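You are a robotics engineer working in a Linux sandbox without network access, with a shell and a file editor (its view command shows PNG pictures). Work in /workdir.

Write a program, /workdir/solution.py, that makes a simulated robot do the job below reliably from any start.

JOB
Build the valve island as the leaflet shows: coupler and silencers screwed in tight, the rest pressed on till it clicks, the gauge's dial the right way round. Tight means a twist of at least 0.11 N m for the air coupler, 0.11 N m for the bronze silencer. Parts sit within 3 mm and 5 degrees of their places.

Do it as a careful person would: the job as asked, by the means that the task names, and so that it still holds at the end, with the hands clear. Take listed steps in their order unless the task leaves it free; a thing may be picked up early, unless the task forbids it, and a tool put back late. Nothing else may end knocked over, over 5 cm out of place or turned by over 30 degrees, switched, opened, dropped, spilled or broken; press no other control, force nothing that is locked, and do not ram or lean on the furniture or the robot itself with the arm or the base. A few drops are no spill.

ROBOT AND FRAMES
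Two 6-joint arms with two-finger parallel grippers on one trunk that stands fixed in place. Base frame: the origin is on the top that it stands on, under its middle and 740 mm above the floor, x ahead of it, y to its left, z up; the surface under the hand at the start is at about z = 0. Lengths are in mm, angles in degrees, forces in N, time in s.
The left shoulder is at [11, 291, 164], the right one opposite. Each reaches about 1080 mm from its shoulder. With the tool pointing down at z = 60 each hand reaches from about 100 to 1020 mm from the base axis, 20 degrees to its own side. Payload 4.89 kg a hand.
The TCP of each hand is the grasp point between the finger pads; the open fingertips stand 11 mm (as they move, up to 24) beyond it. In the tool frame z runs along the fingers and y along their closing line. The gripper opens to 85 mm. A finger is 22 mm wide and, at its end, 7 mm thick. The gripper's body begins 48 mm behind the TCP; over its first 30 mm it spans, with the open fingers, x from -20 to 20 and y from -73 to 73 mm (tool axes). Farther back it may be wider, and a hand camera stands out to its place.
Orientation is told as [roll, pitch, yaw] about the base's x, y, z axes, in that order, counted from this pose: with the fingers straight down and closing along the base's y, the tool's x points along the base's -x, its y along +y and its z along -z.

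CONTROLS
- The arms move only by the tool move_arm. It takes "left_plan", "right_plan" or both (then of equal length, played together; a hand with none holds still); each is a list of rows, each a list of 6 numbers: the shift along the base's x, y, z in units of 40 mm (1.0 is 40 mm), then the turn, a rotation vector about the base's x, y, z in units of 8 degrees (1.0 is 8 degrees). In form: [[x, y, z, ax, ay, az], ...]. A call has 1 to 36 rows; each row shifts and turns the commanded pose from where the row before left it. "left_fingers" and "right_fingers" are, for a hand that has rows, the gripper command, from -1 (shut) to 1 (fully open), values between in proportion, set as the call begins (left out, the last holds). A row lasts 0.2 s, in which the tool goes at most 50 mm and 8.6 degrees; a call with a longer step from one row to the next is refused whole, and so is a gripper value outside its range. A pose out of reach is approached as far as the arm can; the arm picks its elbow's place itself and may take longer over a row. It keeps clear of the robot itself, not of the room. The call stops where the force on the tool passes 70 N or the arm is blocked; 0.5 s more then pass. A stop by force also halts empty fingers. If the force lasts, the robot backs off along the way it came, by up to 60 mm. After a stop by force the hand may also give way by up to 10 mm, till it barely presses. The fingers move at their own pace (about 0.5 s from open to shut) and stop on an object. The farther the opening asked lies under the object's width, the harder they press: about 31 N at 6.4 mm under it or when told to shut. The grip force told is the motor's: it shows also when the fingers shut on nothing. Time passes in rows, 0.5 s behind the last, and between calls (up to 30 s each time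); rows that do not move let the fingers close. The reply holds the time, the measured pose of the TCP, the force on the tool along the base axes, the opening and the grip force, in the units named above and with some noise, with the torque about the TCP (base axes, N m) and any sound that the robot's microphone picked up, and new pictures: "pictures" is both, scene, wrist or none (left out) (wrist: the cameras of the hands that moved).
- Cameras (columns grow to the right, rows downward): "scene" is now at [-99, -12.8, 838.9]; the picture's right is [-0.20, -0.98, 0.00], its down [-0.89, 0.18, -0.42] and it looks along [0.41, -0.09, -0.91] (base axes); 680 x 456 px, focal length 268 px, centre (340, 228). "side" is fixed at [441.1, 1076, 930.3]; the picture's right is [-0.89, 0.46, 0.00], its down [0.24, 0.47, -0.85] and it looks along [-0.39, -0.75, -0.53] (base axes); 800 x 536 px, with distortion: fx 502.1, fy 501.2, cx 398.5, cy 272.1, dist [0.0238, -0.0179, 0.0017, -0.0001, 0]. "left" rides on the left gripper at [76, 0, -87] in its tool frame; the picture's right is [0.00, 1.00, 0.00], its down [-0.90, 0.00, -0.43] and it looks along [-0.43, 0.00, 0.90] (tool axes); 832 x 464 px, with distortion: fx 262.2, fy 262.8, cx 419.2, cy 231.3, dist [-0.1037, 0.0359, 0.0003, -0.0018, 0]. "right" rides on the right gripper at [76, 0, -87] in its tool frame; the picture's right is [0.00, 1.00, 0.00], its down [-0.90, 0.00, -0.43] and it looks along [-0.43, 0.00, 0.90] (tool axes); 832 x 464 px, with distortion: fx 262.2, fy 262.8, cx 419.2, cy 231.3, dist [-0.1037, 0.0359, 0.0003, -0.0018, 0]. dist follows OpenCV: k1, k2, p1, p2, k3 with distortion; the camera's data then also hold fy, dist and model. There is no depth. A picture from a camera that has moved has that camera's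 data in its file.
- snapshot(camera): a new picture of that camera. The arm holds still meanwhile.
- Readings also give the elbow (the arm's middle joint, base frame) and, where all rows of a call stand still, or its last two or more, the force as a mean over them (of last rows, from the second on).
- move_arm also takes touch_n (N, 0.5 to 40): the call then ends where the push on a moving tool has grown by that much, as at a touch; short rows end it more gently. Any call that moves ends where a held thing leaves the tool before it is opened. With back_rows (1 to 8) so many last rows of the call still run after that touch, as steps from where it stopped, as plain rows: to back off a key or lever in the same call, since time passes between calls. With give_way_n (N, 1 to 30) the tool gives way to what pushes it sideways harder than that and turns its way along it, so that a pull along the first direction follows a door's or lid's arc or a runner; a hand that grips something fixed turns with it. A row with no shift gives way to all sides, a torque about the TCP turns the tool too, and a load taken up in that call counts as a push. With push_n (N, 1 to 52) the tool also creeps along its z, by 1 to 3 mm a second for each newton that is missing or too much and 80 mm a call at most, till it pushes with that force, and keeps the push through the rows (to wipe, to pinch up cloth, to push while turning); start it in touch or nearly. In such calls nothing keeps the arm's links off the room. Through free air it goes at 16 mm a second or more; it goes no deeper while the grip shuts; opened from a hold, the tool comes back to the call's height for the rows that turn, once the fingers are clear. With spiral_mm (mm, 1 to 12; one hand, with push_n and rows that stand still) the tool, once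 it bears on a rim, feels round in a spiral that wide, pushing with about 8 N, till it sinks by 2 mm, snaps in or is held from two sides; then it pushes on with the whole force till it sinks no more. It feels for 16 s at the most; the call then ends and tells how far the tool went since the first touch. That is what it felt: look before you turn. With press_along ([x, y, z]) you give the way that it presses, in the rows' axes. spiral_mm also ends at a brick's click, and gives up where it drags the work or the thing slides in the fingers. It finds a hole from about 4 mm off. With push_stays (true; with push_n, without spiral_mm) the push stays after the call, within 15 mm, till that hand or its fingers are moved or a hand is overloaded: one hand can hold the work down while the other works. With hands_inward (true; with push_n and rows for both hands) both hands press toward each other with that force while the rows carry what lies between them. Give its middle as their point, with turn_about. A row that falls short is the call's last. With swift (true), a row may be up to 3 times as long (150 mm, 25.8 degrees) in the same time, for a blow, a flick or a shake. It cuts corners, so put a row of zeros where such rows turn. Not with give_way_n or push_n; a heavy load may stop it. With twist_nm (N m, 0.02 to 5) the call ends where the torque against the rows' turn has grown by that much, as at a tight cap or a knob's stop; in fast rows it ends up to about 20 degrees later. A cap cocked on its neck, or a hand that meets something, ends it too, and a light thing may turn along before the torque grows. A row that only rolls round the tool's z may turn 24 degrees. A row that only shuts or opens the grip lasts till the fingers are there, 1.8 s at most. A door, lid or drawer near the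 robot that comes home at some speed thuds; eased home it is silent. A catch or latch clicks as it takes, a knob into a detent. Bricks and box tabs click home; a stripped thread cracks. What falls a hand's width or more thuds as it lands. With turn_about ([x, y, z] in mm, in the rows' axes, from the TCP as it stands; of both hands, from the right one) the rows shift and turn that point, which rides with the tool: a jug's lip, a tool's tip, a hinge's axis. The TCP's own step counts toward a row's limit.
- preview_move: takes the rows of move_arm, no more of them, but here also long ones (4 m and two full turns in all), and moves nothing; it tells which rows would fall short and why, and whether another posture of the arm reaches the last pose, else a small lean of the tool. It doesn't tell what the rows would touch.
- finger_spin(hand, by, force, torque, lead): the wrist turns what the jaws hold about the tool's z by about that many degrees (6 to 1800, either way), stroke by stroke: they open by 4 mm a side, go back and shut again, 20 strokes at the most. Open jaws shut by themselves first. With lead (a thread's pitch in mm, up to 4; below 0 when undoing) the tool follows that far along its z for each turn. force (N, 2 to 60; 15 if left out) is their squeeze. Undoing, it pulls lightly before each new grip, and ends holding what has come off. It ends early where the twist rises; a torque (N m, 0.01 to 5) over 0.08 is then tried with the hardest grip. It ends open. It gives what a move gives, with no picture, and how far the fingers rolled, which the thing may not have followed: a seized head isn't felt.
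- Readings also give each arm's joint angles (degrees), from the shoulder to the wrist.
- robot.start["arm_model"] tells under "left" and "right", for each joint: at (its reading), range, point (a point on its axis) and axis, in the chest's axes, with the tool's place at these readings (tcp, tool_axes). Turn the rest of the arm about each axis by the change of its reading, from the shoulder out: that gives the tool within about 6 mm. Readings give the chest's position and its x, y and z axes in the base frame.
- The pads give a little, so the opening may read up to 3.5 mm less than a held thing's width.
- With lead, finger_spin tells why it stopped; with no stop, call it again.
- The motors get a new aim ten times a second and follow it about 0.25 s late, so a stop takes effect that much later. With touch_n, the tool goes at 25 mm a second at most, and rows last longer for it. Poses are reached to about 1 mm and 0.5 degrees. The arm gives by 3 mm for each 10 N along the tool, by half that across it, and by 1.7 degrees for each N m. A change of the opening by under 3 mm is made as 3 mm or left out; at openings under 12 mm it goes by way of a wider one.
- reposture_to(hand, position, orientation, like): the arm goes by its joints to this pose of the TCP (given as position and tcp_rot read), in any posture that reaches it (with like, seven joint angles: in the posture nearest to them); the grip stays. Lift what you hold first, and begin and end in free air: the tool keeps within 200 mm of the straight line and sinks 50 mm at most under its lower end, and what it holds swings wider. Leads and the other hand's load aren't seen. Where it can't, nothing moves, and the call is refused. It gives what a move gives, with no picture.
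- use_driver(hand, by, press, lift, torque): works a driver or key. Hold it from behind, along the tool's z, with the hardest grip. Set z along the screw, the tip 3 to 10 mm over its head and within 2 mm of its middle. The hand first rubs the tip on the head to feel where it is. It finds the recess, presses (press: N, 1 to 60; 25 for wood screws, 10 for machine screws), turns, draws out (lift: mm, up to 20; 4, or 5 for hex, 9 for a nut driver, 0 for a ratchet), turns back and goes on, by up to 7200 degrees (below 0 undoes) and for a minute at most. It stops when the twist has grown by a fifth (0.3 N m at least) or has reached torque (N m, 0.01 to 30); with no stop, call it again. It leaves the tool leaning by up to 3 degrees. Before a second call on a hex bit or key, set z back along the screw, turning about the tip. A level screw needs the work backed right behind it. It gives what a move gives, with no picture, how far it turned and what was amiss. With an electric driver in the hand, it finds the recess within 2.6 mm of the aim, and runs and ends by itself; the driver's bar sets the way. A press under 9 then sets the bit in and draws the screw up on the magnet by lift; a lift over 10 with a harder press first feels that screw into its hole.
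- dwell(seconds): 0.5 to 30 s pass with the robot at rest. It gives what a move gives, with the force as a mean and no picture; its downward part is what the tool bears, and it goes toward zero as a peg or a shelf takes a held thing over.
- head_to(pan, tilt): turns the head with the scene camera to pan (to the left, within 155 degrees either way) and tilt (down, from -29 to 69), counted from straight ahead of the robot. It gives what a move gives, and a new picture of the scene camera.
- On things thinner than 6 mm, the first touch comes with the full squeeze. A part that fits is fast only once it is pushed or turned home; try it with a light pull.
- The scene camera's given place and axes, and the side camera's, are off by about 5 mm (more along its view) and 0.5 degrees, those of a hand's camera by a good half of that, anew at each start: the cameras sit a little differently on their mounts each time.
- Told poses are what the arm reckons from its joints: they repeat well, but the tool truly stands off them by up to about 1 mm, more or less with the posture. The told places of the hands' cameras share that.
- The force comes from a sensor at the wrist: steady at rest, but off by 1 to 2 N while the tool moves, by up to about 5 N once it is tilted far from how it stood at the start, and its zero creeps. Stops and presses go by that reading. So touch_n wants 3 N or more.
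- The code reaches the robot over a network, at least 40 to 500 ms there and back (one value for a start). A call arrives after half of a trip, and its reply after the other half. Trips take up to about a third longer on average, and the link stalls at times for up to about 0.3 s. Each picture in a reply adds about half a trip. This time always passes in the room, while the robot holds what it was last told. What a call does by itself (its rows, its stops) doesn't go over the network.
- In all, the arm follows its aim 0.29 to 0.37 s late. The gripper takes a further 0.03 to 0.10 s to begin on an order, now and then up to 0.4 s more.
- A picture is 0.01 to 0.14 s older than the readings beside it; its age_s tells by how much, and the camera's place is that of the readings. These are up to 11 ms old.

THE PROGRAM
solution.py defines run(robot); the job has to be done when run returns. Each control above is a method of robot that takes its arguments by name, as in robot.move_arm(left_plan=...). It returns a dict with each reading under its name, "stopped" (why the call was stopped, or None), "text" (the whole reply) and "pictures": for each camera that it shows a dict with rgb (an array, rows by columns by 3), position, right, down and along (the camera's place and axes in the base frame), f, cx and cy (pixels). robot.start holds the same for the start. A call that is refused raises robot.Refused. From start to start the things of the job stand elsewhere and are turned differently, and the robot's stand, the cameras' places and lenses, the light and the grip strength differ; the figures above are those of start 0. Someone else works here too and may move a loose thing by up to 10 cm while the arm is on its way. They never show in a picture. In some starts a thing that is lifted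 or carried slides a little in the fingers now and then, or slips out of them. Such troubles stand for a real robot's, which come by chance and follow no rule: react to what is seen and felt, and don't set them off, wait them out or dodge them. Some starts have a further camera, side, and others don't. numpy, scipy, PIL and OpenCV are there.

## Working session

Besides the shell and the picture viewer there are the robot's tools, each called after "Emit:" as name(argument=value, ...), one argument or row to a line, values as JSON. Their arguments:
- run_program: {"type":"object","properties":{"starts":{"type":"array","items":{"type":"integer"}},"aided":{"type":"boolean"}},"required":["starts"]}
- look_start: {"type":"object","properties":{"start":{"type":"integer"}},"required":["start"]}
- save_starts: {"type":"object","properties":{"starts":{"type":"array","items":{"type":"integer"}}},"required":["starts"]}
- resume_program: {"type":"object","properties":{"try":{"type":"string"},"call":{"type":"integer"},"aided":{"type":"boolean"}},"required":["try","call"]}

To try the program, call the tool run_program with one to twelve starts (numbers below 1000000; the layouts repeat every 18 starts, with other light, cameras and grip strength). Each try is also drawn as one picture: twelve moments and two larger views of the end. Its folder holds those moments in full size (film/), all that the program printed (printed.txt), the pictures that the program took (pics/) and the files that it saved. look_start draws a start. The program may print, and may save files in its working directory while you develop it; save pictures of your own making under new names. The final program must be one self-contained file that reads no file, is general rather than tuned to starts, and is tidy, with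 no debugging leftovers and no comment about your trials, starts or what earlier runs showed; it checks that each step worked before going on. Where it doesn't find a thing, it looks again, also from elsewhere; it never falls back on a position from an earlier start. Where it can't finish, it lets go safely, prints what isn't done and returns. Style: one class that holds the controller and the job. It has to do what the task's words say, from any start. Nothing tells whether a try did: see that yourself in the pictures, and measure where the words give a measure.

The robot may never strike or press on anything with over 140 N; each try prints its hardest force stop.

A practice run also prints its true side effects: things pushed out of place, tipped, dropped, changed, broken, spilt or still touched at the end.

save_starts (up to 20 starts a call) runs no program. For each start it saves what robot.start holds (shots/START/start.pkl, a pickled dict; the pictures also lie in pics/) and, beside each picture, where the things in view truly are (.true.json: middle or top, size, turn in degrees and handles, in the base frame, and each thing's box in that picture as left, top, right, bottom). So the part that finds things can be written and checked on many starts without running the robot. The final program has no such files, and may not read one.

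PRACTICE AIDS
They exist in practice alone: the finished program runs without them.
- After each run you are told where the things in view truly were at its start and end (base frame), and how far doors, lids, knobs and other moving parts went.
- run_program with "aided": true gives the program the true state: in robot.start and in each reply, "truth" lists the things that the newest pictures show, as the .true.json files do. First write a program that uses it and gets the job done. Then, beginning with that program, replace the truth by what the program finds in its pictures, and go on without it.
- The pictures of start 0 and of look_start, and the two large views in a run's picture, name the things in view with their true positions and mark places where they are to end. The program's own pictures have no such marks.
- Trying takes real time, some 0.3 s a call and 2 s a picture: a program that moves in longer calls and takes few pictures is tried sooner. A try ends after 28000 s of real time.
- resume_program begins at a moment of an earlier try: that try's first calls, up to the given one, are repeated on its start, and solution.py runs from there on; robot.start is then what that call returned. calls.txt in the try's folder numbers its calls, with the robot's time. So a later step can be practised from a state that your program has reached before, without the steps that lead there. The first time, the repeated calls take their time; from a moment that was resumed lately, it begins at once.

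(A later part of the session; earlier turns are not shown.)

```bash
cd /workdir; ls; cat build.sh; wc -l src/*.py; cat src/a_geo.py
```

```text
__pycache__
ba0.py
build.sh
cams3.pkl
data.py
ex1.py
fails
fit.pkl
geo.py
inv.pkl
kin0.py
lib0.py
lib1.py
m2.py
meas.py
mkcut.py
mkinv.py
mkset.py
mock.py
o1.txt
o2.txt
old
pics
r4.sh
r8.sh
rp.sh
runs
selffit.py
selffit2.py
set.pkl
sh.py
sheet.py
shots
sil.pkl
sm.py
solution.py
src
src_v1
start0
t1.py
t10.py
t11.py
t12.py
t13.py
t14.py
t15.py
t16.py
t17.py
t2.py
t3.py
t4.py
t5.py
t6.py
t7.py
t8.py
t9.py
tf.py
tp.py
tq.py
tr.py
ts.py
v
vw.py
#!/bin/bash
cd /workdir/src; cat a_geo.py b_model.py c_vision.py d_ctrl.py $(ls e_job.py 2>/dev/null) "$@" > ../solution.py; python -m py_compile ../solution.py
  227 src/a_geo.py
  152 src/b_model.py
  386 src/c_vision.py
  336 src/d_ctrl.py
  303 src/e_job.py
   19 src/x_arm.py
   33 src/x_drop.py
   67 src/x_log.py
   37 src/x_survey.py
 1560 total
"""Builds the valve island: coupler, silencers, valves, fittings and gauge, in that order.

Lengths are in mm, angles in degrees. Poses are 4 x 4 matrices in the base frame, and the helpers
take whole stacks of them. A part's frame has its origin at its foot and z toward its top.
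"""
import itertools
import math
from collections import defaultdict
from functools import partial
from types import SimpleNamespace as Record

import cv2
import numpy as np
from scipy.ndimage import map_coordinates
from scipy.optimize import least_squares, minimize
from scipy.spatial.transform import Rotation

# ---------------------------------------------------------------------------------------------
# Poses
# ---------------------------------------------------------------------------------------------

UP = np.array([0.0, 0.0, 1.0])
TOOL_DOWN = np.diag([-1.0, 1.0, -1.0, 1.0])


def length(v):
    return np.linalg.norm(v, axis=-1)


def dot(a, b):
    return (a * b).sum(-1)


def grid(*axes):
    """Every combination of the axes' values, as one flat array for each axis."""
    return [a.ravel() for a in np.meshgrid(*[np.asarray(a, float) for a in axes], indexing="ij")]


def shift(x=0.0, y=0.0, z=0.0):
    offset = np.stack(np.broadcast_arrays(x, y, z), -1)
    pose = np.tile(np.eye(4), offset.shape[:-1] + (1, 1))
    pose[..., :3, 3] = offset
    return pose


def turn(axis, degrees):
    angle = np.radians(degrees)
    i, j = {"x": (1, 2), "y": (2, 0), "z": (0, 1)}[axis]
    pose = np.tile(np.eye(4), np.shape(angle) + (1, 1))
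    pose[..., i, i] = pose[..., j, j] = np.cos(angle)
    pose[..., j, i], pose[..., i, j] = np.sin(angle), -np.sin(angle)
    return pose


def from_axes(x, y, z, origin):
    pose = shift(*np.moveaxis(np.asarray(origin, float), -1, 0))
    pose[..., :3, :3] = np.stack([x, y, z], -1)
    return pose


def inverse(pose):
    return np.linalg.inv(pose)


def place_of(pose):
    return pose[..., :3, 3]


def carried(pose, points):
    """Points of a pose's frame, told in the frame that the pose is given in."""
    return np.asarray(points, float) @ np.swapaxes(pose[..., :3, :3], -1, -2) + pose[..., None, :3, 3]


def bearing(v):
    return np.degrees(np.arctan2(v[..., 1], v[..., 0]))


def step_between(a, b):
    """Shift and rotation vector that lead from pose a to pose b."""
    rotation = Rotation.from_matrix(b[..., :3, :3] @ np.swapaxes(a[..., :3, :3], -1, -2))
    return place_of(b) - place_of(a), rotation.as_rotvec(degrees=True)


def solid(pose, low, high):
    """A box between two corners in a pose's frame."""
    low, high = np.array(low, float), np.array(high, float)
    return Record(pose=pose @ shift(*(low + high) / 2), half=(high - low) / 2)


def corners(box):
    return carried(box.pose, np.stack(grid((-1, 1), (-1, 1), (-1, 1)), -1) * box.half)


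def distance_to(box, points):
    """Signed distance of points from a box."""
    over = np.abs((points - place_of(box.pose)) @ box.pose[:3, :3]) - box.half
    return length(np.maximum(over, 0)) + np.minimum(over.max(-1), 0)


def capsule_gap(a, b):
    """Distance between two capsules, each (one end, other end, radius)."""
    u, v, w = a[1] - a[0], b[1] - b[0], a[0] - b[0]
    uu, vv, uv, uw, vw = dot(u, u), dot(v, v), dot(u, v), dot(u, w), dot(v, w)
    s = np.clip((uv * vw - uw * vv) / (uu * vv - uv * uv + 1e-6), 0, 1)
    t = np.clip((uv * s + vw) / vv, 0, 1)
    s = np.clip((uv * t - uw) / uu, 0, 1)
    return length(w + u * s[..., None] - v * t[..., None]) - a[2] - b[2]


# ---------------------------------------------------------------------------------------------
# The robot
# ---------------------------------------------------------------------------------------------

MIRROR = {"right": 1.0, "left": -1.0}
OTHER = {"right": "left", "left": "right"}
SHOULDER = {"right": np.array([60.0, -420.0, 164.0]), "left": np.array([60.0, 420.0, 164.0])}
UPPER_ARM, FOREARM, WRIST_SIDE, WRIST_AHEAD, TOOL_LENGTH = 425.0, 392.0, 134.0, 100.0, 242.0
JOINT_LOW = np.array([-168, -90, 18, -62, 32, -170])
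JOINT_HIGH = np.array([168, 108, 157.5, 268, 143, 170])
PARKED = np.array([85.0, -20, 46, 26, 90, 0])
MAST = [(np.array(a, float), np.array(b, float), radius) for a, b, radius in (
    ((-30, 0, 0), (0, 0, 40), 55), ((0, 0, 80), (55, 0, 80), 32), ((0, 0, 90), (-150, 0, 800), 40))]
CAMERA_IN_TOOL = from_axes([0, 1, 0], [-0.9033, 0, -0.4291], [-0.4291, 0, 0.9033], [76, 0, -87])
PAD_HALF_WIDTH, FULLY_OPEN = 11.0, 85.0
# What the controller keeps between the links of one arm: (fixed end, moving end, distance).
OWN_GAPS = [(a, b, gap)
            for a in ("column", "shoulder", "upper arm")
            for b, gap in (("forearm", 40), ("wrist 1", 42), ("wrist 2", 42), ("wrist 3", 42),
                           ("knuckles", 42), ("finger 1", 33), ("finger 2", 33), ("camera", 33))
            if (a, b) != ("upper arm", "forearm")]
# The links as rows of balls: how many, and from where to where along each capsule (its ends are 0 and 1).
LINK_BALLS = (("upper arm", 7, 0, 1.1), ("elbow", 3, 0, 1), ("forearm", 10, 0, 1.09), ("wrist 1", 4, -0.07, 1),
              ("wrist 2", 5, -0.12, 1), ("wrist 3", 4, -0.07, 1))


def arm_shape(hand, joints, gap=FULLY_OPEN):
    """The TCP's pose and the links, as capsules, at these joint angles."""
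    q = np.radians(np.asarray(joints, float))[..., None]
    turned, raised, bent, pitched, swung, rolled = np.moveaxis(q, -2, 0)
    ahead = np.cos(turned) * [1, 0, 0] + np.sin(turned) * [0, MIRROR[hand], 0]
    side = -np.sin(turned) * [1, 0, 0] + np.cos(turned) * [0, MIRROR[hand], 0]

    def leaning(angle):
        return np.sin(angle) * ahead + np.cos(angle) * UP

    upper, fore = leaning(raised), leaning(raised + bent)
    wrist_up, wrist_ahead = leaning(raised + bent - pitched), leaning(raised + bent - pitched + np.pi / 2)
    base = SHOULDER[hand] + 0 * ahead
    shoulder, elbow = base + 138 * side, base + UPPER_ARM * upper + 7 * side
    wrist_1 = elbow + FOREARM * fore
    wrist_2 = wrist_1 + (WRIST_SIDE - 7) * side
    wrist_3 = wrist_2 + WRIST_AHEAD * wrist_ahead
    z = np.cos(swung) * side - np.sin(swung) * wrist_up
    x = np.sin(rolled) * (np.sin(swung) * side + np.cos(swung) * wrist_up) - np.cos(rolled) * wrist_ahead
    y = np.cross(z, x)
    tcp = wrist_3 + TOOL_LENGTH * z
    links = {"column": (base - 164 * UP, base + 20 * UP, 62),
             "shoulder": (shoulder - 100 * side, shoulder + 20 * side, 60),
             "upper arm": (shoulder, shoulder + 400 * upper, 50),
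             "elbow": (elbow + 20 * side, elbow + 140 * side, 55),
             "forearm": (elbow + 10 * fore, wrist_1, 38),
             "wrist 1": (wrist_1 - 20 * side, wrist_2, 40),
             "wrist 2": (wrist_2 - 10 * wrist_ahead, wrist_3 + 10 * wrist_ahead, 40),
             "wrist 3": (wrist_3 - 20 * z, tcp - 95 * z, 40),
             "knuckles": (tcp - 65 * z - 55 * y, tcp - 65 * z + 55 * y, 20),
             "finger 1": (tcp - 50 * z - (30 + 0.3 * gap) * y, tcp - (5.5 + gap / 2) * y, 14),
             "finger 2": (tcp - 50 * z + (30 + 0.3 * gap) * y, tcp + (5.5 + gap / 2) * y, 14),
             "camera": (tcp - 100 * z + 30 * x, tcp - 100 * z + 80 * x, 24)}
    return from_axes(x, y, z, tcp), links


def joints_for(hand, pose):
    """Joint angles, elbow up, for poses of the TCP; NaN where the arm can't take the pose."""
    mirror = np.array([1, MIRROR[hand], 1])
    x, z = pose[..., :3, 0] * mirror, pose[..., :3, 2] * mirror
    wrist = (place_of(pose) - SHOULDER[hand]) * mirror - TOOL_LENGTH * z
    with np.errstate(invalid="ignore", divide="ignore"):
        turned = np.arctan2(wrist[..., 1], wrist[..., 0]) - np.arcsin(WRIST_SIDE / length(wrist[..., :2]))
        ahead = np.stack([np.cos(turned), np.sin(turned), 0 * turned], -1)
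        side = np.cross(UP, ahead)
        swung = np.arccos(dot(z, side))[..., None]
        pitch = np.arctan2(-dot(z, ahead), -z[..., 2])[..., None]
        wrist_up = np.sin(pitch) * ahead + np.cos(pitch) * UP
        wrist_ahead = np.cos(pitch) * ahead - np.sin(pitch) * UP
        wrist = wrist - WRIST_AHEAD * wrist_ahead
        out, high = dot(wrist, ahead), wrist[..., 2]
        bent = np.arccos((out ** 2 + high ** 2 - UPPER_ARM ** 2 - FOREARM ** 2) / (2 * UPPER_ARM * FOREARM))
        raised = np.arctan2(out, high) - np.arctan2(FOREARM * np.sin(bent), UPPER_ARM + FOREARM * np.cos(bent))
        rolled = np.arctan2(dot(x, np.sin(swung) * side + np.cos(swung) * wrist_up), -dot(x, wrist_ahead))
        q = np.degrees(np.stack([turned, raised, bent, raised + bent - pitch[..., 0], swung[..., 0], rolled], -1))
        q = (q - JOINT_LOW) % 360 + JOINT_LOW
        return np.where((q <= JOINT_HIGH).all(-1, keepdims=True), q, np.nan)


def fingertip(gap):
    """How far the fingertips stand beyond the TCP at this opening."""
    return math.sqrt(57.5 ** 2 - (gap / 2 - 5.7) ** 2) - 33


def hand_balls(gap):
    """The hand as balls (x, y, z, radius) in the tool frame; all but the pads with room to spare."""
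    tip, pad = fingertip(gap), gap / 2
    across = np.linspace(-PAD_HALF_WIDTH, PAD_HALF_WIDTH, 5)
    groups = [grid(across, (pad, pad + 7.5), (tip, tip - 6), (0,)),
              grid(across[::4], (pad, pad + 7.5), tip - np.arange(12, 40, 6), (0,)),
              grid((-7.5, 0, 7.5), (pad + 13.5,), tip - np.arange(7, 42, 7), (0,)),
              grid((-8, 8), (pad + 8, pad + 22), (tip - 49,), (13,)),
              grid((-9, 9), (pad / 2 + 38,), (tip / 2 - 64,), (16,)),
              grid((-9, 9), (12, 34, 56), (-62, -82), (16,)),
              grid((-46,), (9,), (-92, -113), (16,)),
              grid((60, 74, 90), (10,), (-93, -107), (17,)),
              grid((0,), (10,), (-95, -125), (36,))]
    half = np.concatenate([np.stack(group, -1) for group in groups])
    return np.concatenate([half, half * [1, -1, 1, 1]])


def joint_path(hand, waypoints):
    """Joint angles along straight lines through the waypoints, one for each row of a move."""
    path = [waypoints[0]]
    for a, b in zip(waypoints, waypoints[1:]):
        poses, _ = arm_shape(hand, np.linspace(a, b, 21))
        moved, turned = step_between(poses[:-1], poses[1:])
        rows = max(20 * length(moved).max() / 46, 20 * length(turned).max() / 8, np.abs(b - a).max() / 9, 1)
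        path.extend(np.linspace(a, b, math.ceil(rows) + 1)[1:])
```

```bash
cd /workdir; cat src/b_model.py
```

```text
# ---------------------------------------------------------------------------------------------
# The work: the bench, told in the manifold's frame, and the parts
# ---------------------------------------------------------------------------------------------

HERE = np.eye(4)
MANIFOLD_TOP, RACK_TOP = 36.0, 20.0
STATIONS = (100, 50, 0, -50, -100)
MANIFOLD = solid(HERE, (-56, -166, 0), (56, 166, MANIFOLD_TOP))
RACK = solid(HERE, (-92, -347, 0), (72, -213, RACK_TOP))
TOPS = [Record(pose=shift(z=box.half[2]) @ box.pose, half=box.half * [1, 1, 0.01]) for box in (MANIFOLD, RACK)]
GASKETS = [solid(shift(20, y, MANIFOLD_TOP), (-32, -12, 0), (32, 12, 0.5)) for y in STATIONS]
PINS = [solid(shift(20, y, MANIFOLD_TOP), (-23, -5, 0), (20, 5, 10)) for y in STATIONS]
FOOT = [solid(HERE, (-65, -172, 0), (65, 172, 8))] + [solid(shift(x, y), (-9, -8, 0), (9, 8, 6))
                                                      for x in (-39, 39) for y in (-180, 180)]
# The manifold's ports (x, y and radius) and the rack's holes.
PORTS = np.array([(34, 148, 5.15), (-34, 148, 6.55), (-32, -148, 6.55), (34, -148, 6.55)]
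                 + [(-40, y, 5.15) for y in STATIONS])
RACK_HOLES = np.array([(x, y - 280, RACK_TOP) for x, row in ((52, (47, 0, -47)), (-10, (40, 0, -47)),
                                                             (-70, (40, 0, -40))) for y in row])
# Kept out of: the wall behind the bench and the work places at either side.
SURROUNDINGS = [solid(HERE, (425, -1500, 0), (600, 1500, 1500)), solid(HERE, (-400, -1400, 0), (450, -720, 130)),
                solid(HERE, (-41, 450, 0), (-19, 540, 8)), solid(HERE, (-54, 465, 0), (-6, 525, 70)),
                solid(HERE, (-70, 598, 0), (70, 1200, 170)), solid(HERE, (180, 510, 0), (450, 1200, 280))]
# A leaflet stands like a tent: its width, the length of its face and how far that leans back.
LEAFLET_WIDTH, LEAFLET_FACE, LEAFLET_LEAN = 420.0, 300.0, 28.0
# The part of the bench where loose parts may lie.
BENCH = solid(HERE, (-355, -535, -1), (400, 590, 200))
# Searches of the bench, ever wider and nearer: two corners and the camera's distance.
SEARCHES = (((-300, -490), (300, 490), 310), ((-345, -525), (390, 580), 290), ((-345, -525), (390, 580), 210))
# Points to look down on, for what has fallen between the things on the manifold or beside the rack.
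NOOKS = [(10, y, MANIFOLD_TOP) for y in (125, 75, 25, -25, -75, -125, -190, -280)]

# Sinter and brass are the redder and the yellower kind of bronze.
COLOURS = GREY, WHITE, BLACK, DULL, BRONZE, BLUE, GREEN, ORANGE, SINTER, BRASS = range(10)


def drum(colour, bottom, top, radius, top_radius=None, x=0.0):
    """A round piece of a part."""
    angle, end = grid(np.radians(np.arange(0, 360, 22.5)), (0, 1))
    radii = np.where(end > 0, top_radius or radius, radius)
    points = np.stack([x + radii * np.cos(angle), radii * np.sin(angle), bottom + end * (top - bottom)], -1)
    return Record(colour=colour, points=points, low=points.min(0), high=points.max(0))


def block(colour, low, high):
    """A box-shaped piece of a part."""
    points = corners(solid(HERE, low, high))
    return Record(colour=colour, points=points, low=points.min(0), high=points.max(0))


def look(key, rests, marks=None, faintest=0.35):
    """A way in which a part shows.

    The key is the piece whose colour gives it away, at least so faintly, and the marks are the points at
    which that colour shows best. Each rest is a tilt, a roll and the height of the part's middle.
    """
    return Record(key=key, rests=rests, marks=marks or [(key.low + key.high) / 2], faintest=faintest)


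def valve(name, colour):
    base, body = block(DULL, (-32, -12, 0), (32, 12, 12)), block(colour, (-32, -12, 12), (32, 12, 36))
    on_top = [block(GREY, (-17, -10, 36), (3, 10, 36.2)), drum(BRONZE, 36, 36.5, 3.3, x=-24),
              block(DULL, (6, -11.5, 36.2), (30.5, 11.5, 48)), drum(GREY, 48, 50.5, 5, x=18)]
    rests = [(0, 0, 25.5), (90, 90, 12), (90, -90, 12), (90, 0, 32), (90, 180, 32)]
    looks = [look(body, rests, [(0, 0, 24), (-25, 0, 36)]), look(base, [(162, 180, 20)], [(0, 0, 0), (18, 0, 0)])]
    return Record(name=name + " valve", pieces=[base, body] + on_top, looks=looks, round=False, threaded=False,
                  height=51.0, crown=(-8, 0, 36), hold=(11, 36), widths=(24, 64), sinks=0.0)


def round_part(name, pieces, key, hold, width, sinks, threaded=False, faintest=0.35):
    height = pieces[-1].high[2]
    looks = [look(pieces[key], [(0, 0, height / 2), (90, 180, width / 2)], faintest=faintest)]
    return Record(name=name, pieces=pieces, looks=looks, round=True, threaded=threaded,
                  height=height, crown=(0, 0, height), hold=hold, widths=(width,), sinks=sinks)


# For each kind of part: its pieces from the foot up; its usual look and those that only a fall leads to;
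# where to press on it (crown); the stretch of its height that fingers can hold and its widths there;
# and how deep it sinks into a hole.
ORANGE_VALVE, BLUE_VALVE, GREEN_VALVE = valve("orange", ORANGE), valve("blue", BLUE), valve("green", GREEN)
SILENCER = round_part("silencer", [drum(BRONZE, 0, 6.5, 6), drum(BRASS, 6.5, 14.5, 10.3),
                                   drum(SINTER, 14.5, 42, 10, 9)],
                      key=2, hold=(10, 40), width=20, sinks=7, threaded=True)
SILENCER.looks.append(look(SILENCER.pieces[1], [(180, 180, 21)]))
FITTING = round_part("fitting", [drum(BRONZE, 0, 11, 4.3, 5), drum(GREY, 11, 29, 8), drum(BLUE, 30, 34.5, 7.5)],
                     key=2, hold=(14, 30), width=16, sinks=11, faintest=0.15)
COUPLER = round_part("coupler", [drum(BRONZE, 0, 6, 6), drum(GREY, 6, 26, 11.3), drum(GREY, 26, 47, 5.5)],
                     key=1, hold=(10, 26), width=22, sinks=6, threaded=True)
GAUGE = round_part("gauge", [drum(BRONZE, 0, 11, 4, 5), drum(BRONZE, 11, 23, 7), drum(BLACK, 23, 37, 16.5),
                             drum(WHITE, 37, 37.1, 15.2)], key=3, hold=(22, 37), width=33, sinks=10.5)
GAUGE.looks = [look(GAUGE.pieces[3], [(0, 0, 18.5)]),
               look(GAUGE.pieces[2], [(61, 180, 12.3), (90, 180, 16.5), (180, 180, 18.5)], [(0, 0, 30), (15, 0, 30)], 0.2)]
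KINDS = [ORANGE_VALVE, BLUE_VALVE, GREEN_VALVE, SILENCER, FITTING, GAUGE, COUPLER]
# The needle at rest, counted from the dial's twelve o'clock, which is the gauge's x axis.
NEEDLE_BEARING = 135.0

# The leaflet's steps: which part goes where on the manifold.
STEPS = ([(COUPLER, -34, 148), (SILENCER, -32, -148), (SILENCER, 34, -148)]
         + [(kind, 20, y) for kind, y in zip((ORANGE_VALVE, BLUE_VALVE, GREEN_VALVE, BLUE_VALVE, GREEN_VALVE), STATIONS)]
         + [(FITTING, -40, y) for y in STATIONS] + [(GAUGE, 34, 148)])
# The twist that threads are tightened to, well over the 0.11 N m asked for, and their pitch.
TIGHT, PITCH = 0.2, 1.5
# A thread is home after about three turns: one that stops much sooner is crossed, one that goes on hasn't caught.
LEAST_TURN, MOST_TURN = 800, 1500
# How high over a grasp or a place the hand begins and ends its straight way down and up.
HOVER = 55.0
# The room that the fingers keep to other things at a grasp, unless a part can't be had so.
LEAST_ROOM = 0.8


def grips_for(kind):
    """The ways to hold a part: the TCP's poses in the part's frame, and for each its width, lean and cost.

    The lean is the angle between the fingers and the part's axis. Leaning fingers reach as far round
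    the part as the bench allows when it lies there. Rough grips only serve to get it out of a corner.
    """
    low, high = kind.hold
    held = np.stack(grid((0,), (0,), np.arange(low, high + 1)), -1)
    if kind.round:
        sides = [(side, kind.widths[0], kind.widths[0] / 2) for side in range(0, 360 if kind is GAUGE else 1, 15)]
    else:
        sides = [(side, kind.widths[k % 2], kind.widths[1 - k % 2] / 2) for k, side in enumerate(range(0, 360, 90))]
    grips = []
    for (side, width, depth), lean, shallow in itertools.product(sides, np.arange(0, 181, 7.5), (0, 2.5)):
        sine, cosine = math.sin(math.radians(lean)), math.cos(math.radians(lean))
        beyond = min(depth - PAD_HALF_WIDTH * abs(cosine) - 1.8, 5) - shallow if sine > 0.3 else 0
        heights = np.arange(low, high + 1) + (shallow if sine <= 0.3 else 0)
        tips = turn("z", side) @ shift(-beyond, 0, heights) @ turn("y", lean) @ TOOL_DOWN
        on_pad = carried(inverse(tips), held)
        contact = np.clip(np.minimum(PAD_HALF_WIDTH - np.abs(on_pad[..., 0]), -on_pad[..., 2]) / 2, 0, 1)
        off_middle = np.abs((contact * held[:, 2]).sum(1) / (contact.sum(1) + 1e-9) - (low + high) / 2)
        best = (contact.sum(1) - 0.2 * off_middle).argmax()
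        if contact[best].sum() > 4.5 and (not kind.round or side == 0 or lean <= 30):
            cost = 2 * max(12 - contact[best].sum(), 0) + shallow
            grips += [(shift(z=along) @ tips[best], width, lean, cost + abs(along), along != 0)
                      for along in ((0, -5, 5, -9, 9) if lean % 15 == 0 and sine > 0.8 else (0,))]
    for side, aside, skew, depth in itertools.product((0,) if kind.round else (90, 270), (0, -3.5, 3.5, -7, 7),
                                                      (0, -8, 8, -16, 16, -24, 24), (4, 1)):
        if abs(aside) + kind.height / 2 * math.sin(math.radians(abs(skew))) < 11.5:
            tip = (shift(0 if kind.round else 18, 0, kind.height / 2) @ turn("z", side) @ turn("y", 90)
                   @ TOOL_DOWN @ turn("z", 90 + skew) @ shift(aside, 0, depth))
            grips.append((tip, kind.height + 1, 90, 25 + abs(aside) + abs(skew) / 2 - depth, True))
    grips += [(tip @ turn("z", 180), *rest) for tip, *rest in grips]
    tips, widths, leans, costs, rough = map(np.array, zip(*grips))
    return Record(poses=tips @ shift(z=[-fingertip(width) for width in widths]), widths=widths, leans=leans,
                  costs=costs, rough=rough)


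def alike(kind, pose):
    """All the poses in which a part is the same as in this one."""
    dial_counts = kind is GAUGE and pose[2, 2] > 0.95
    return pose @ turn("z", np.arange(0, 360 if kind.round and not dial_counts else 1, 15))
```

```bash
cd /workdir; cat src/c_vision.py
```

```text
# ---------------------------------------------------------------------------------------------
# Pictures
# ---------------------------------------------------------------------------------------------

# A hand camera's rows above this one are free of the fingers.
FREE_ROWS = 245


def make_view(picture):
    """A picture freed of its distortion, with the camera's told pose."""
    lens = np.array([[picture["f"], 0, picture["cx"]], [0, picture.get("fy", picture["f"]), picture["cy"]], [0, 0, 1]])
    rgb = np.ascontiguousarray(picture["rgb"])
    maps = cv2.initUndistortRectifyMap(lens, np.array(picture.get("dist", np.zeros(5)), float), None, lens,
                                       rgb.shape[1::-1], cv2.CV_32FC1)
    rgb = cv2.remap(rgb, *maps, cv2.INTER_CUBIC, borderMode=cv2.BORDER_REPLICATE)
    pose = from_axes(picture["right"], picture["down"], picture["along"], picture["position"])
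    return Record(rgb=rgb, grey=rgb.astype(np.float32).mean(-1), lens=lens, told=pose, pose=pose)


def pixels(view, points):
    """Columns and rows at which points show."""
    seen = (points - place_of(view.pose)) @ view.pose[:3, :3]
    return seen[..., :2] / np.maximum(seen[..., 2:], 1) * view.lens.diagonal()[:2] + view.lens[:2, 2]


def sample(view, image, points):
    """Values of an image of a view at a table of points; zero outside the picture."""
    return cv2.remap(image, pixels(view, points).astype(np.float32), None, cv2.INTER_LINEAR)


def plane(low, high, height, step):
    """A table of points on a level plane; x grows with the row and y with the column."""
    x, y = np.meshgrid(np.arange(low[0], high[0], step), np.arange(low[1], high[1], step), indexing="ij")
    return np.stack([x, y, np.full_like(x, height)], -1)


def match_manifold(view, low, high, yaws, step):
    """Best match of the manifold's bright top and dark gaskets in a region: (likeness, pose)."""
    table = plane(np.asarray(low) - 200.0, np.asarray(high) + 200.0, MANIFOLD_TOP, step)
    seen = np.log(sample(view, view.grey, table) + 30)
    patch = plane((-195.0, -195.0), (195.0, 195.0), MANIFOLD_TOP, step)
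    best = (-1.0, None)
    for yaw in yaws:
        points = carried(turn("z", -yaw), patch)
        bright = (distance_to(MANIFOLD, points) <= 0) & (np.min([distance_to(g, points) for g in GASKETS], 0) > 0)
        near = distance_to(MANIFOLD, points) < 18
        template = np.where(near, bright - bright[near].mean(), 0).astype(np.float32)
        mean, square = (cv2.matchTemplate(a, near.astype(np.float32), cv2.TM_CCORR) / near.sum()
                        for a in (seen, seen * seen))
        spread = np.sqrt(np.maximum(square - mean * mean, 0.01) * near.sum()) * np.linalg.norm(template)
        likeness = cv2.matchTemplate(seen, template, cv2.TM_CCORR) / spread
        row, column = np.unravel_index(likeness.argmax(), likeness.shape)
        if likeness.max() > best[0]:
            best = (likeness.max(), shift(*(table[row, column] - patch[0, 0])) @ turn("z", yaw))
    return best


def match_leaflet(view, around, spread):
    """Best match of a leaflet's bright face near a pose: (contrast, middle of its front edge)."""
    up, along = np.linspace(15, LEAFLET_FACE - 15, 8), np.linspace(-0.47, 0.47, 12) * LEAFLET_WIDTH

    def outline(out):
        sides = [grid((0,), along, (-out, -out, LEAFLET_FACE + out)),
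                 grid((0,), (-LEAFLET_WIDTH / 2 - out, LEAFLET_WIDTH / 2 + out), up)]
        return carried(turn("y", LEAFLET_LEAN), np.concatenate([np.stack(side, -1) for side in sides]))

    shade = np.log(view.grey + 20)
    for margin, (wide, yaw) in ((12, (spread, 15)), (7, (16, 4)), (4, (5, 1.5))):
        steps = np.linspace(-1, 1, 25 if wide == spread else 9)
        x, y, angle = grid(steps * wide, steps * wide, np.linspace(-yaw, yaw, 9))
        poses = around @ shift(x, y) @ turn("z", angle)
        inside, outside = (sample(view, shade, carried(poses, outline(out))) for out in (-margin, margin))
        contrast = np.where(outside > 0, np.clip(inside - outside, -0.8, 0.8), 0).mean(-1)
        around = poses[contrast.argmax()]
    return contrast.max(), around


def leaflet_solids(front):
    """The face of a standing leaflet and the room behind it."""
    half = LEAFLET_WIDTH / 2 + 5
    return [solid(front @ turn("y", LEAFLET_LEAN), (-4, -half, -100), (175, half, LEAFLET_FACE + 5))]


def find_port(view, middle, radius):
    """Column and row of the middle of a dark port that shows near a point, or None."""
    angle = np.linspace(0, 2 * np.pi, 40, endpoint=False)
    rays = np.stack([np.cos(angle), np.sin(angle), 0 * angle], -1)
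    for reach in (3.5, 1.5, 1.5):
        radii = np.arange(radius - reach, radius + reach, 0.1)
        where = pixels(view, middle + rays[:, None] * radii[:, None])
        if where.min() < 3 or (where + 4 > view.grey.shape[::-1]).any():
            return None
        rise = np.gradient(map_coordinates(view.grey, [where[..., 1], where[..., 0]], prefilter=False), axis=1)
        rim = middle[:2] + rays[:, :2] * radii[rise.argmax(1), None]
        fit = least_squares(lambda c: length(rim - c[:2]) - c[2], [*middle[:2], radius], loss="cauchy", f_scale=0.25)
        middle = np.append(fit.x[:2], middle[2])
    if np.mean(np.abs(fit.fun) < 0.4) < 0.75 or abs(fit.x[2] - radius) > 1:
        return None
    return pixels(view, middle)


def rays_meet(box, origin, rays):
    """Which of the rays from a point pass through a box before they reach the bench."""
    start = ((origin - place_of(box.pose)) @ box.pose[:3, :3]).astype(np.float32)
    near, far = 0, np.float32(origin[2]) / np.maximum(-rays[..., 2], 1e-3)
    for axis in range(3):
        way = rays @ box.pose[:3, axis].astype(np.float32) + np.float32(1e-9)
        a, b = (-box.half[axis] - start[axis]) / way, (box.half[axis] - start[axis]) / way
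        near, far = np.maximum(near, np.minimum(a, b)), np.minimum(far, np.maximum(a, b))
    return near < far


def map_view(view, manifold, screens, links):
    """Masks of what the upper rows of a hand camera's view show, as far as that is known beforehand.

    Hidden are the robot's links, the screens and all that lies beyond the bench.
    """
    rows, columns = np.mgrid[:FREE_ROWS, :view.rgb.shape[1]]
    rays = np.stack([columns, rows, np.ones_like(rows)], -1) @ (view.pose[:3, :3] @ inverse(view.lens)).T
    rays, origin = rays.astype(np.float32), place_of(view.pose)

    def showing(boxes, wider=0.0):
        boxes = [Record(pose=manifold @ box.pose, half=box.half + [wider, wider, 0]) for box in boxes]
        return np.any([rays_meet(box, origin, rays) for box in boxes], 0)

    ground = origin + rays[::8, ::8] * (origin[2] / np.maximum(-rays[::8, ::8, 2:], 0.05))
    hidden = distance_to(placed(manifold, BENCH), ground) > 0
    for link in links:
        hidden |= capsule_gap((origin, ground, 0), link) < 14
    hidden = cv2.resize(hidden.astype(np.uint8), rays.shape[1::-1], interpolation=cv2.INTER_NEAREST) > 0
    hidden |= np.any([rays_meet(box, origin, rays) for box in screens], 0)
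    fixture = cv2.dilate(showing([MANIFOLD, RACK] + FOOT).astype(np.uint8), np.ones((3, 3))) > 0
    return Record(hidden=hidden, fixture=fixture, bright=showing(TOPS, -2) & ~showing(GASKETS, 2.5))


def read_colours(view, known):
    """Gives a view its votes: for each colour and pixel, from -1 (not so) to 1.

    Colours are judged against the mat's. Hidden pixels don't vote, and the fixture's own greys and
    blacks count for nothing.
    """
    logs = np.log(cv2.GaussianBlur(view.rgb[:FREE_ROWS].astype(np.float32), (0, 0), 0.7) + 6)
    greenish = (logs[..., 1] > logs[..., 0] + 0.03) & (logs[..., 1] > logs[..., 2] + 0.03)
    mat = greenish & ~known.fixture & ~known.hidden
    logs -= np.median(logs[mat] if mat.sum() > 2000 else logs.reshape(-1, 3), 0)
    red, blue, light = logs[..., 0] - logs[..., 1], logs[..., 2] - logs[..., 1], logs.mean(-1)

    def above(value, limit, soft):
        return np.clip((value - limit) / (2 * soft) + 0.5, 0, 1)

    bright = np.maximum(light, 0)
    share = np.zeros((len(COLOURS),) + light.shape, np.float32)
    share[BLUE] = above(blue - 0.7 * np.maximum(red, 0), 0.27, 0.1)
    share[GREEN] = above(0.35 * bright - red - blue, 0.36, 0.1) * above(-red, 0.03, 0.05) * above(-blue, 0, 0.05)
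    share[ORANGE] = above(red + 0.25 * blue, 0.56, 0.08)
    share[BRONZE] = above(-blue, 0.14, 0.08) * above(red, 0.16, 0.08) * (1 - share[ORANGE])
    neutral = above(red + 0.1 * bright, 0.17, 0.06) * np.clip(1 - share.sum(0), 0, 1)
    share[GREY] = neutral * above(light, -0.75, 0.3)
    share[BLACK] = np.maximum(neutral * above(-light, 0.1, 0.4), above(-light, 1.2, 0.3))
    share[DULL] = np.maximum(neutral, above(-light, 0.7, 0.2) * (1 - share[BRONZE:].max(0)))
    share[SINTER] = share[BRONZE] * (0.68 + 0.32 * above(red, 0.49, 0.04))
    share[BRASS] = share[BRONZE] * (1 - 0.32 * above(red, 0.51, 0.04))
    metal = np.clip(60 * light + 60, 0, 255).astype(np.uint8)
    metal = cv2.medianBlur(metal, int(20000 / view.pose[2, 3]) | 1) / 60 - 1
    share[WHITE] = neutral * np.where(known.fixture, above(light - metal, 0.15, 0.08), above(light, 0.4, 0.2))
    view.heeded = np.tile(~known.hidden, (len(COLOURS), 1, 1))
    view.heeded[[GREY, WHITE, DULL]] &= ~known.fixture
    view.heeded[BLACK] &= ~known.fixture | known.bright
    most = np.where(view.heeded, 1, 0.3 * np.equal(COLOURS, WHITE)[:, None, None])
    least = np.where(known.fixture, -0.3, -1)
    view.votes = np.where(known.hidden, 0, least + (most - least) * share).astype(np.float32)
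    view.open, view.redness, view.light = ~known.hidden, red, light


def placed(pose, box):
    return Record(pose=pose @ box.pose, half=box.half)


def shows(view, point):
    """Whether a point, with some room round it, lies in the voting part of a view."""
    where = np.round(pixels(view, point + [[0, 0, 0], [14, 14, 15], [14, -14, 15], [-14, 14, 15], [-14, -14, 15]]))
    return (where >= 0).all() and (where < view.open.shape[::-1]).all() and view.open[int(where[0, 1]), int(where[0, 0])]


def part_pose(kind, state):
    """A part's pose from the place of its middle, its yaw, its tilt and its roll."""
    pose = np.eye(4)
    pose[:3, :3] = Rotation.from_euler("ZYZ", state[3:], degrees=True).as_matrix()
    pose[:3, 3] = state[:3] - pose[:3, 2] * kind.height / 2
    return pose


def cut_out(view, point, kind, size=160):
    """The votes round a part's place as a small view of their own."""
    around = pixels(view, point + (0.8 * kind.height + 14) * np.concatenate([np.eye(3), -np.eye(3)]))
    middle = pixels(view, point)
    zoom = size / 2 / np.abs(around - middle).max()
    warp = np.column_stack([zoom * np.eye(2), size / 2 - zoom * middle])
    return Record(pose=view.pose, lens=np.vstack([warp, [0, 0, 1]]) @ view.lens, weight=1 / zoom ** 2,
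                  votes=[cv2.warpAffine(votes, warp, (size, size)) for votes in view.votes],
                  heeded=[cv2.warpAffine(heeded.view(np.uint8), warp, (size, size)) for heeded in view.heeded])


def outlines(view, kind, pose):
    """A part's pieces as seen in a view, nearest first, each with the mask of the pixels that show it."""
    eye = (place_of(view.pose) - place_of(pose)) @ pose[:3, 2]
    free = np.ones(view.votes[0].shape, np.uint8)
    for piece in sorted(kind.pieces, key=lambda piece: max(piece.low[2] - eye, eye - piece.high[2])):
        hull = cv2.convexHull(np.round(16 * pixels(view, carried(pose, piece.points))).astype(np.int32))
        left = cv2.fillConvexPoly(free.copy(), hull, 0, shift=4)
        yield piece, free - left
        free = left


def support(views, kind, pose):
    """The sum of the votes for a part at a pose, in pixels."""
    return sum(view.weight * cv2.mean(view.votes[piece.colour], mask)[0] * cv2.countNonZero(mask)
               for view in views for piece, mask in outlines(view, kind, pose))


def refine(views, kind, state, free, stride=2.5):
    """Adjusts the free numbers of a part's state to the votes: (support, state)."""
    steps = np.diag(stride * np.array([1, 1, 1, 3, 3, 3]))[list(free)]
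    fit = minimize(lambda x: -support(views, kind, part_pose(kind, state + x @ steps)), np.zeros(len(steps)),
                   method="Nelder-Mead", options={"xatol": 0.04, "fatol": np.inf, "maxfev": 50 * len(steps),
                                                  "initial_simplex": np.vstack([np.eye(len(steps)), [-0.4] * len(steps)])})
    return -fit.fun, state + fit.x @ steps


def find_needle(views, pose):
    """Which way the red needle of an upright gauge points, and how clearly all the views show it."""
    dial = place_of(pose) + GAUGE.height * UP + np.linspace(4, 11, 8)[:, None, None] * turn("z", np.arange(360))[:, :3, 0]
    redness = np.array([sample(view, view.redness, dial).mean(0) for view in views])
    redness = (redness - np.median(redness, 1, keepdims=True)).min(0)
    near = redness.argmax() + np.arange(-20, 21)
    weights = np.maximum(redness[near % 360] - redness.max() / 3, 0)
    bright = min(np.mean(sample(view, view.light, dial) > 0.3) for view in views) > 0.7
    return np.average(near, weights=weights + 1e-9), bright * (redness.max() - np.quantile(redness, 0.88))


def look_in(kind, pose):
    """The look that a part has in a pose."""
    tilt = math.degrees(math.acos(np.clip(pose[2, 2], -1, 1)))
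    return min(kind.looks, key=lambda look: min(abs(rest[0] - tilt) for rest in look.rests))


def likeness(views, kind, pose):
    """How well a pose explains the views, up to 1: its own pixels agree, and those round it don't."""
    upright, colour = pose[2, 2] > 0.99, look_in(kind, pose).key.colour
    if upright and kind is GAUGE:
        return min(4.5 * find_needle(views, pose)[1], 1)
    # A standing fitting's side mirrors the mat, and its collar may glare in one view.
    key_alone = upright and kind is FITTING
    if key_alone and len(views) > 1:
        return max(likeness([view], kind, pose) for view in views)
    votes, area, whole_area, key_votes, key_area, around = 0.0, 1e-9, 0.0, 0.0, 1e-9, []
    for view in (cut_out(view, carried(pose, [[0, 0, kind.height / 2]])[0], kind) for view in views):
        masks = list(outlines(view, kind, pose))
        for piece, mask in masks:
            counted = view.heeded[piece.colour][mask > 0].sum() * view.weight
            given = view.votes[piece.colour][mask > 0].sum() * view.weight
            if piece.colour == colour or not key_alone:
                votes, area = votes + given, area + counted
            if piece.colour == colour:
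                key_votes, key_area = key_votes + given, key_area + counted
        whole = sum(mask for _, mask in masks)
        whole_area += cv2.countNonZero(whole) * view.weight
        ring = cv2.dilate(whole, np.ones((25, 25))) - cv2.dilate(whole, np.ones((11, 11)))
        around.append(cv2.mean(np.maximum(view.votes[colour], 0), ring)[0])
    return min(votes / max(area, 0.4 * whole_area), key_votes / key_area + 0.15, 1.1 - 1.5 * min(around))


def blank(views, kind, pose):
    """Takes the pixels that show a known part out of the vote."""
    for view in views:
        whole = sum(mask for _, mask in outlines(view, kind, pose))
        view.votes[:, cv2.dilate(whole, np.ones((3, 3))) > 0] = -0.2


def hints(view, kind, look, manifold):
    """Starting states for each patch of a look's key colour in a view, in every way that the part may rest."""
    origin = place_of(view.pose)
    size = np.sort(look.key.high - look.key.low)[1] * view.lens[0, 0] / origin[2]
    patches = cv2.GaussianBlur(np.maximum(view.votes[look.key.colour], 0), (0, 0), size / 3.5)
    peaks = patches >= np.maximum(cv2.dilate(patches, np.ones((int(size) | 1,) * 2)), look.faintest)
    states = np.array([[0, 0, height, yaw, tilt, roll] for tilt, roll, height in look.rests
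                       for yaw in ((0,) if kind.round and not tilt % 180 else range(0, 360, 20))], float)
    marks = np.concatenate([carried(part_pose(kind, state), look.marks) for state in states])
    states = np.repeat(states, len(look.marks), 0)
    tops = [placed(manifold, top) for top in TOPS]
    for row, column in np.argwhere(peaks):
        ray = view.pose[:3, :3] @ inverse(view.lens) @ [column, row, 1]
        ray /= ray[2]
        levels = [top.pose[2, 3] for top in tops
                  if distance_to(top, origin + ray * (top.pose[2, 3] + 10 - origin[2])) < 14]
        for level in [0] + levels:
            yield states + np.pad(origin + ray * (marks[:, 2:] + level - origin[2]) - marks, ((0, 0), (0, 3)))


def make_part(kind, pose, **more):
    return Record(kind=kind, pose=pose, solids=[solid(pose, piece.low, piece.high) for piece in kind.pieces], **more)


def middle_of(part):
    return place_of(part.pose) + part.pose[:3, 2] * part.kind.height / 2


def room_round(kind, state, boxes):
    """The distance between a part and the nearest of some boxes; below zero where it sticks in one."""
    points = carried(part_pose(kind, state), np.concatenate([piece.points for piece in kind.pieces]))
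    return min(distance_to(box, points).min() for box in boxes)


def find_parts(views, manifold, kinds, strayed=None, wanted=lambda point: True, least=0.3):
    """The loose parts of some kinds that the views show; one kind may have strayed and lie in any way."""
    found, fixture = [], [placed(manifold, box) for box in [MANIFOLD, RACK] + FOOT]
    holes = carried(manifold, RACK_HOLES)
    looks = [(kind, kind.looks[0]) for kind in kinds]
    for kind, look in looks + [(kind, look) for kind in kinds if kind is strayed for look in kind.looks[1:]]:
        groups = [(length(states[0, :3] - place_of(view.pose)), states)
                  for view in views for states in hints(view, kind, look, manifold)]
        groups = [(states, False) for _, states in sorted(groups, key=lambda group: group[0])]
        if kind.round and look is kind.looks[0]:
            groups += [(np.array([[*hole + (kind.height / 2 - kind.sinks) * UP, 0, 0, 0]]), True) for hole in holes]
        taken, fits, tried = [box for part in found for box in part.solids], [], []
        for states, in_hole in groups:
            point = states[:, :3].mean(0)
            seeing = sorted((view for view in views if shows(view, point)),
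                            key=lambda view: length(point - place_of(view.pose)))[:3]
            known = not in_hole and any(length(point - other) < 7 for other in tried)
            if seeing and wanted(point) and not known and all(distance_to(box, point) > 2 for box in taken):
                tried.append(point)
                fits += fit_part(seeing, kind, states, fixture, taken, in_hole)
        for part in sorted(fits, key=lambda part: -part.score):
            on_a_hole = kind.round and length(holes - place_of(part.pose)).min() < 4.5
            if not on_a_hole and all(distance_to(box, middle_of(part)) > 2 for other in found for box in other.solids):
                part.likeness = likeness(part.views, kind, part.pose)
                if part.likeness > least:
                    blank(views, kind, part.pose)
                    found.append(part)
    return found


def seeds_among(states, view, kind):
    """The few states that a view bears out best, none of them like another."""
    scores = np.array([support([view], kind, part_pose(kind, state)) for state in states])
    masks = outlines(view, kind, part_pose(kind, states[scores.argmax()]))
    area = view.weight * sum(cv2.countNonZero(mask) for _, mask in masks)
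    seeds = []
    for k in np.argsort(-scores):
        new = all((np.abs((states[k] - seed + 180) % 360 - 180)[3:] > (70, 1, 1)).any() for seed in seeds)
        if new and scores[k] > max(scores.max() - 0.3 * area, -0.15 * area):
            seeds.append(states[k])
    return seeds[:4]


def fit_part(views, kind, states, fixture, others, in_hole):
    """The part that the best starting states lead to, in a list that is empty if the views don't bear it out."""
    cuts = [cut_out(view, states[:, :3].mean(0), kind) for view in views]
    fits = [refine(cuts, kind, seed, (0, 1) if kind.round and not seed[4] % 180 else (0, 1, 3))
            for seed in seeds_among(states, cuts[0], kind)]
    if fits and kind.round:
        # A round part may well lie the other way round.
        best = max(fits, key=lambda fit: fit[0])[1]
        if best[4] == 90:
            fits += [refine(cuts, kind, best + [0, 0, 0, about, 0, 0], (0, 1, 3)) for about in (0, 180)]
    # A valve on its end is rare, and needs better support to be believed.
    score, state = max(fits, default=(0, None), key=lambda fit: fit[0] * (
        0.85 if not kind.round and fit[1][4] == 90 and fit[1][5] % 180 == 0 else 1))
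    if not fits or likeness(views, kind, part_pose(kind, state)) < 0.1:
        return []
    if kind is GAUGE and not state[4]:
        state[3] = find_needle(views, part_pose(kind, state))[0] - NEEDLE_BEARING
    elif len(views) > 1 and not in_hole and room_round(kind, state, fixture + others) < 3:
        # What touches something else may lean on it.
        free = range(5 if kind.round else 6)
        starts = [seed + [0, 0, 3, 0, lean, 0] for _, seed in fits if seed[4] for lean in (-30, 10)] + [state]
        leaning = max((refine(cuts, kind, start, free, 3) for start in starts), key=lambda fit: fit[0])
        leaning = refine(cuts, kind, leaning[1], free)
        if leaning[0] > 1.02 * score and (np.abs(leaning[1] - state)[4:] > 6).any():
            score, state = leaning
    if length(state[:2] - states[0, :2]) > 3 if in_hole else room_round(kind, state, fixture) < -7:
        return []
    distances = length(state[:3] * [1, 1, 0] - np.array([place_of(view.pose) for view in views]))
    return [make_part(kind, part_pose(kind, state), views=views, score=score / (distances ** -2).sum())]
```

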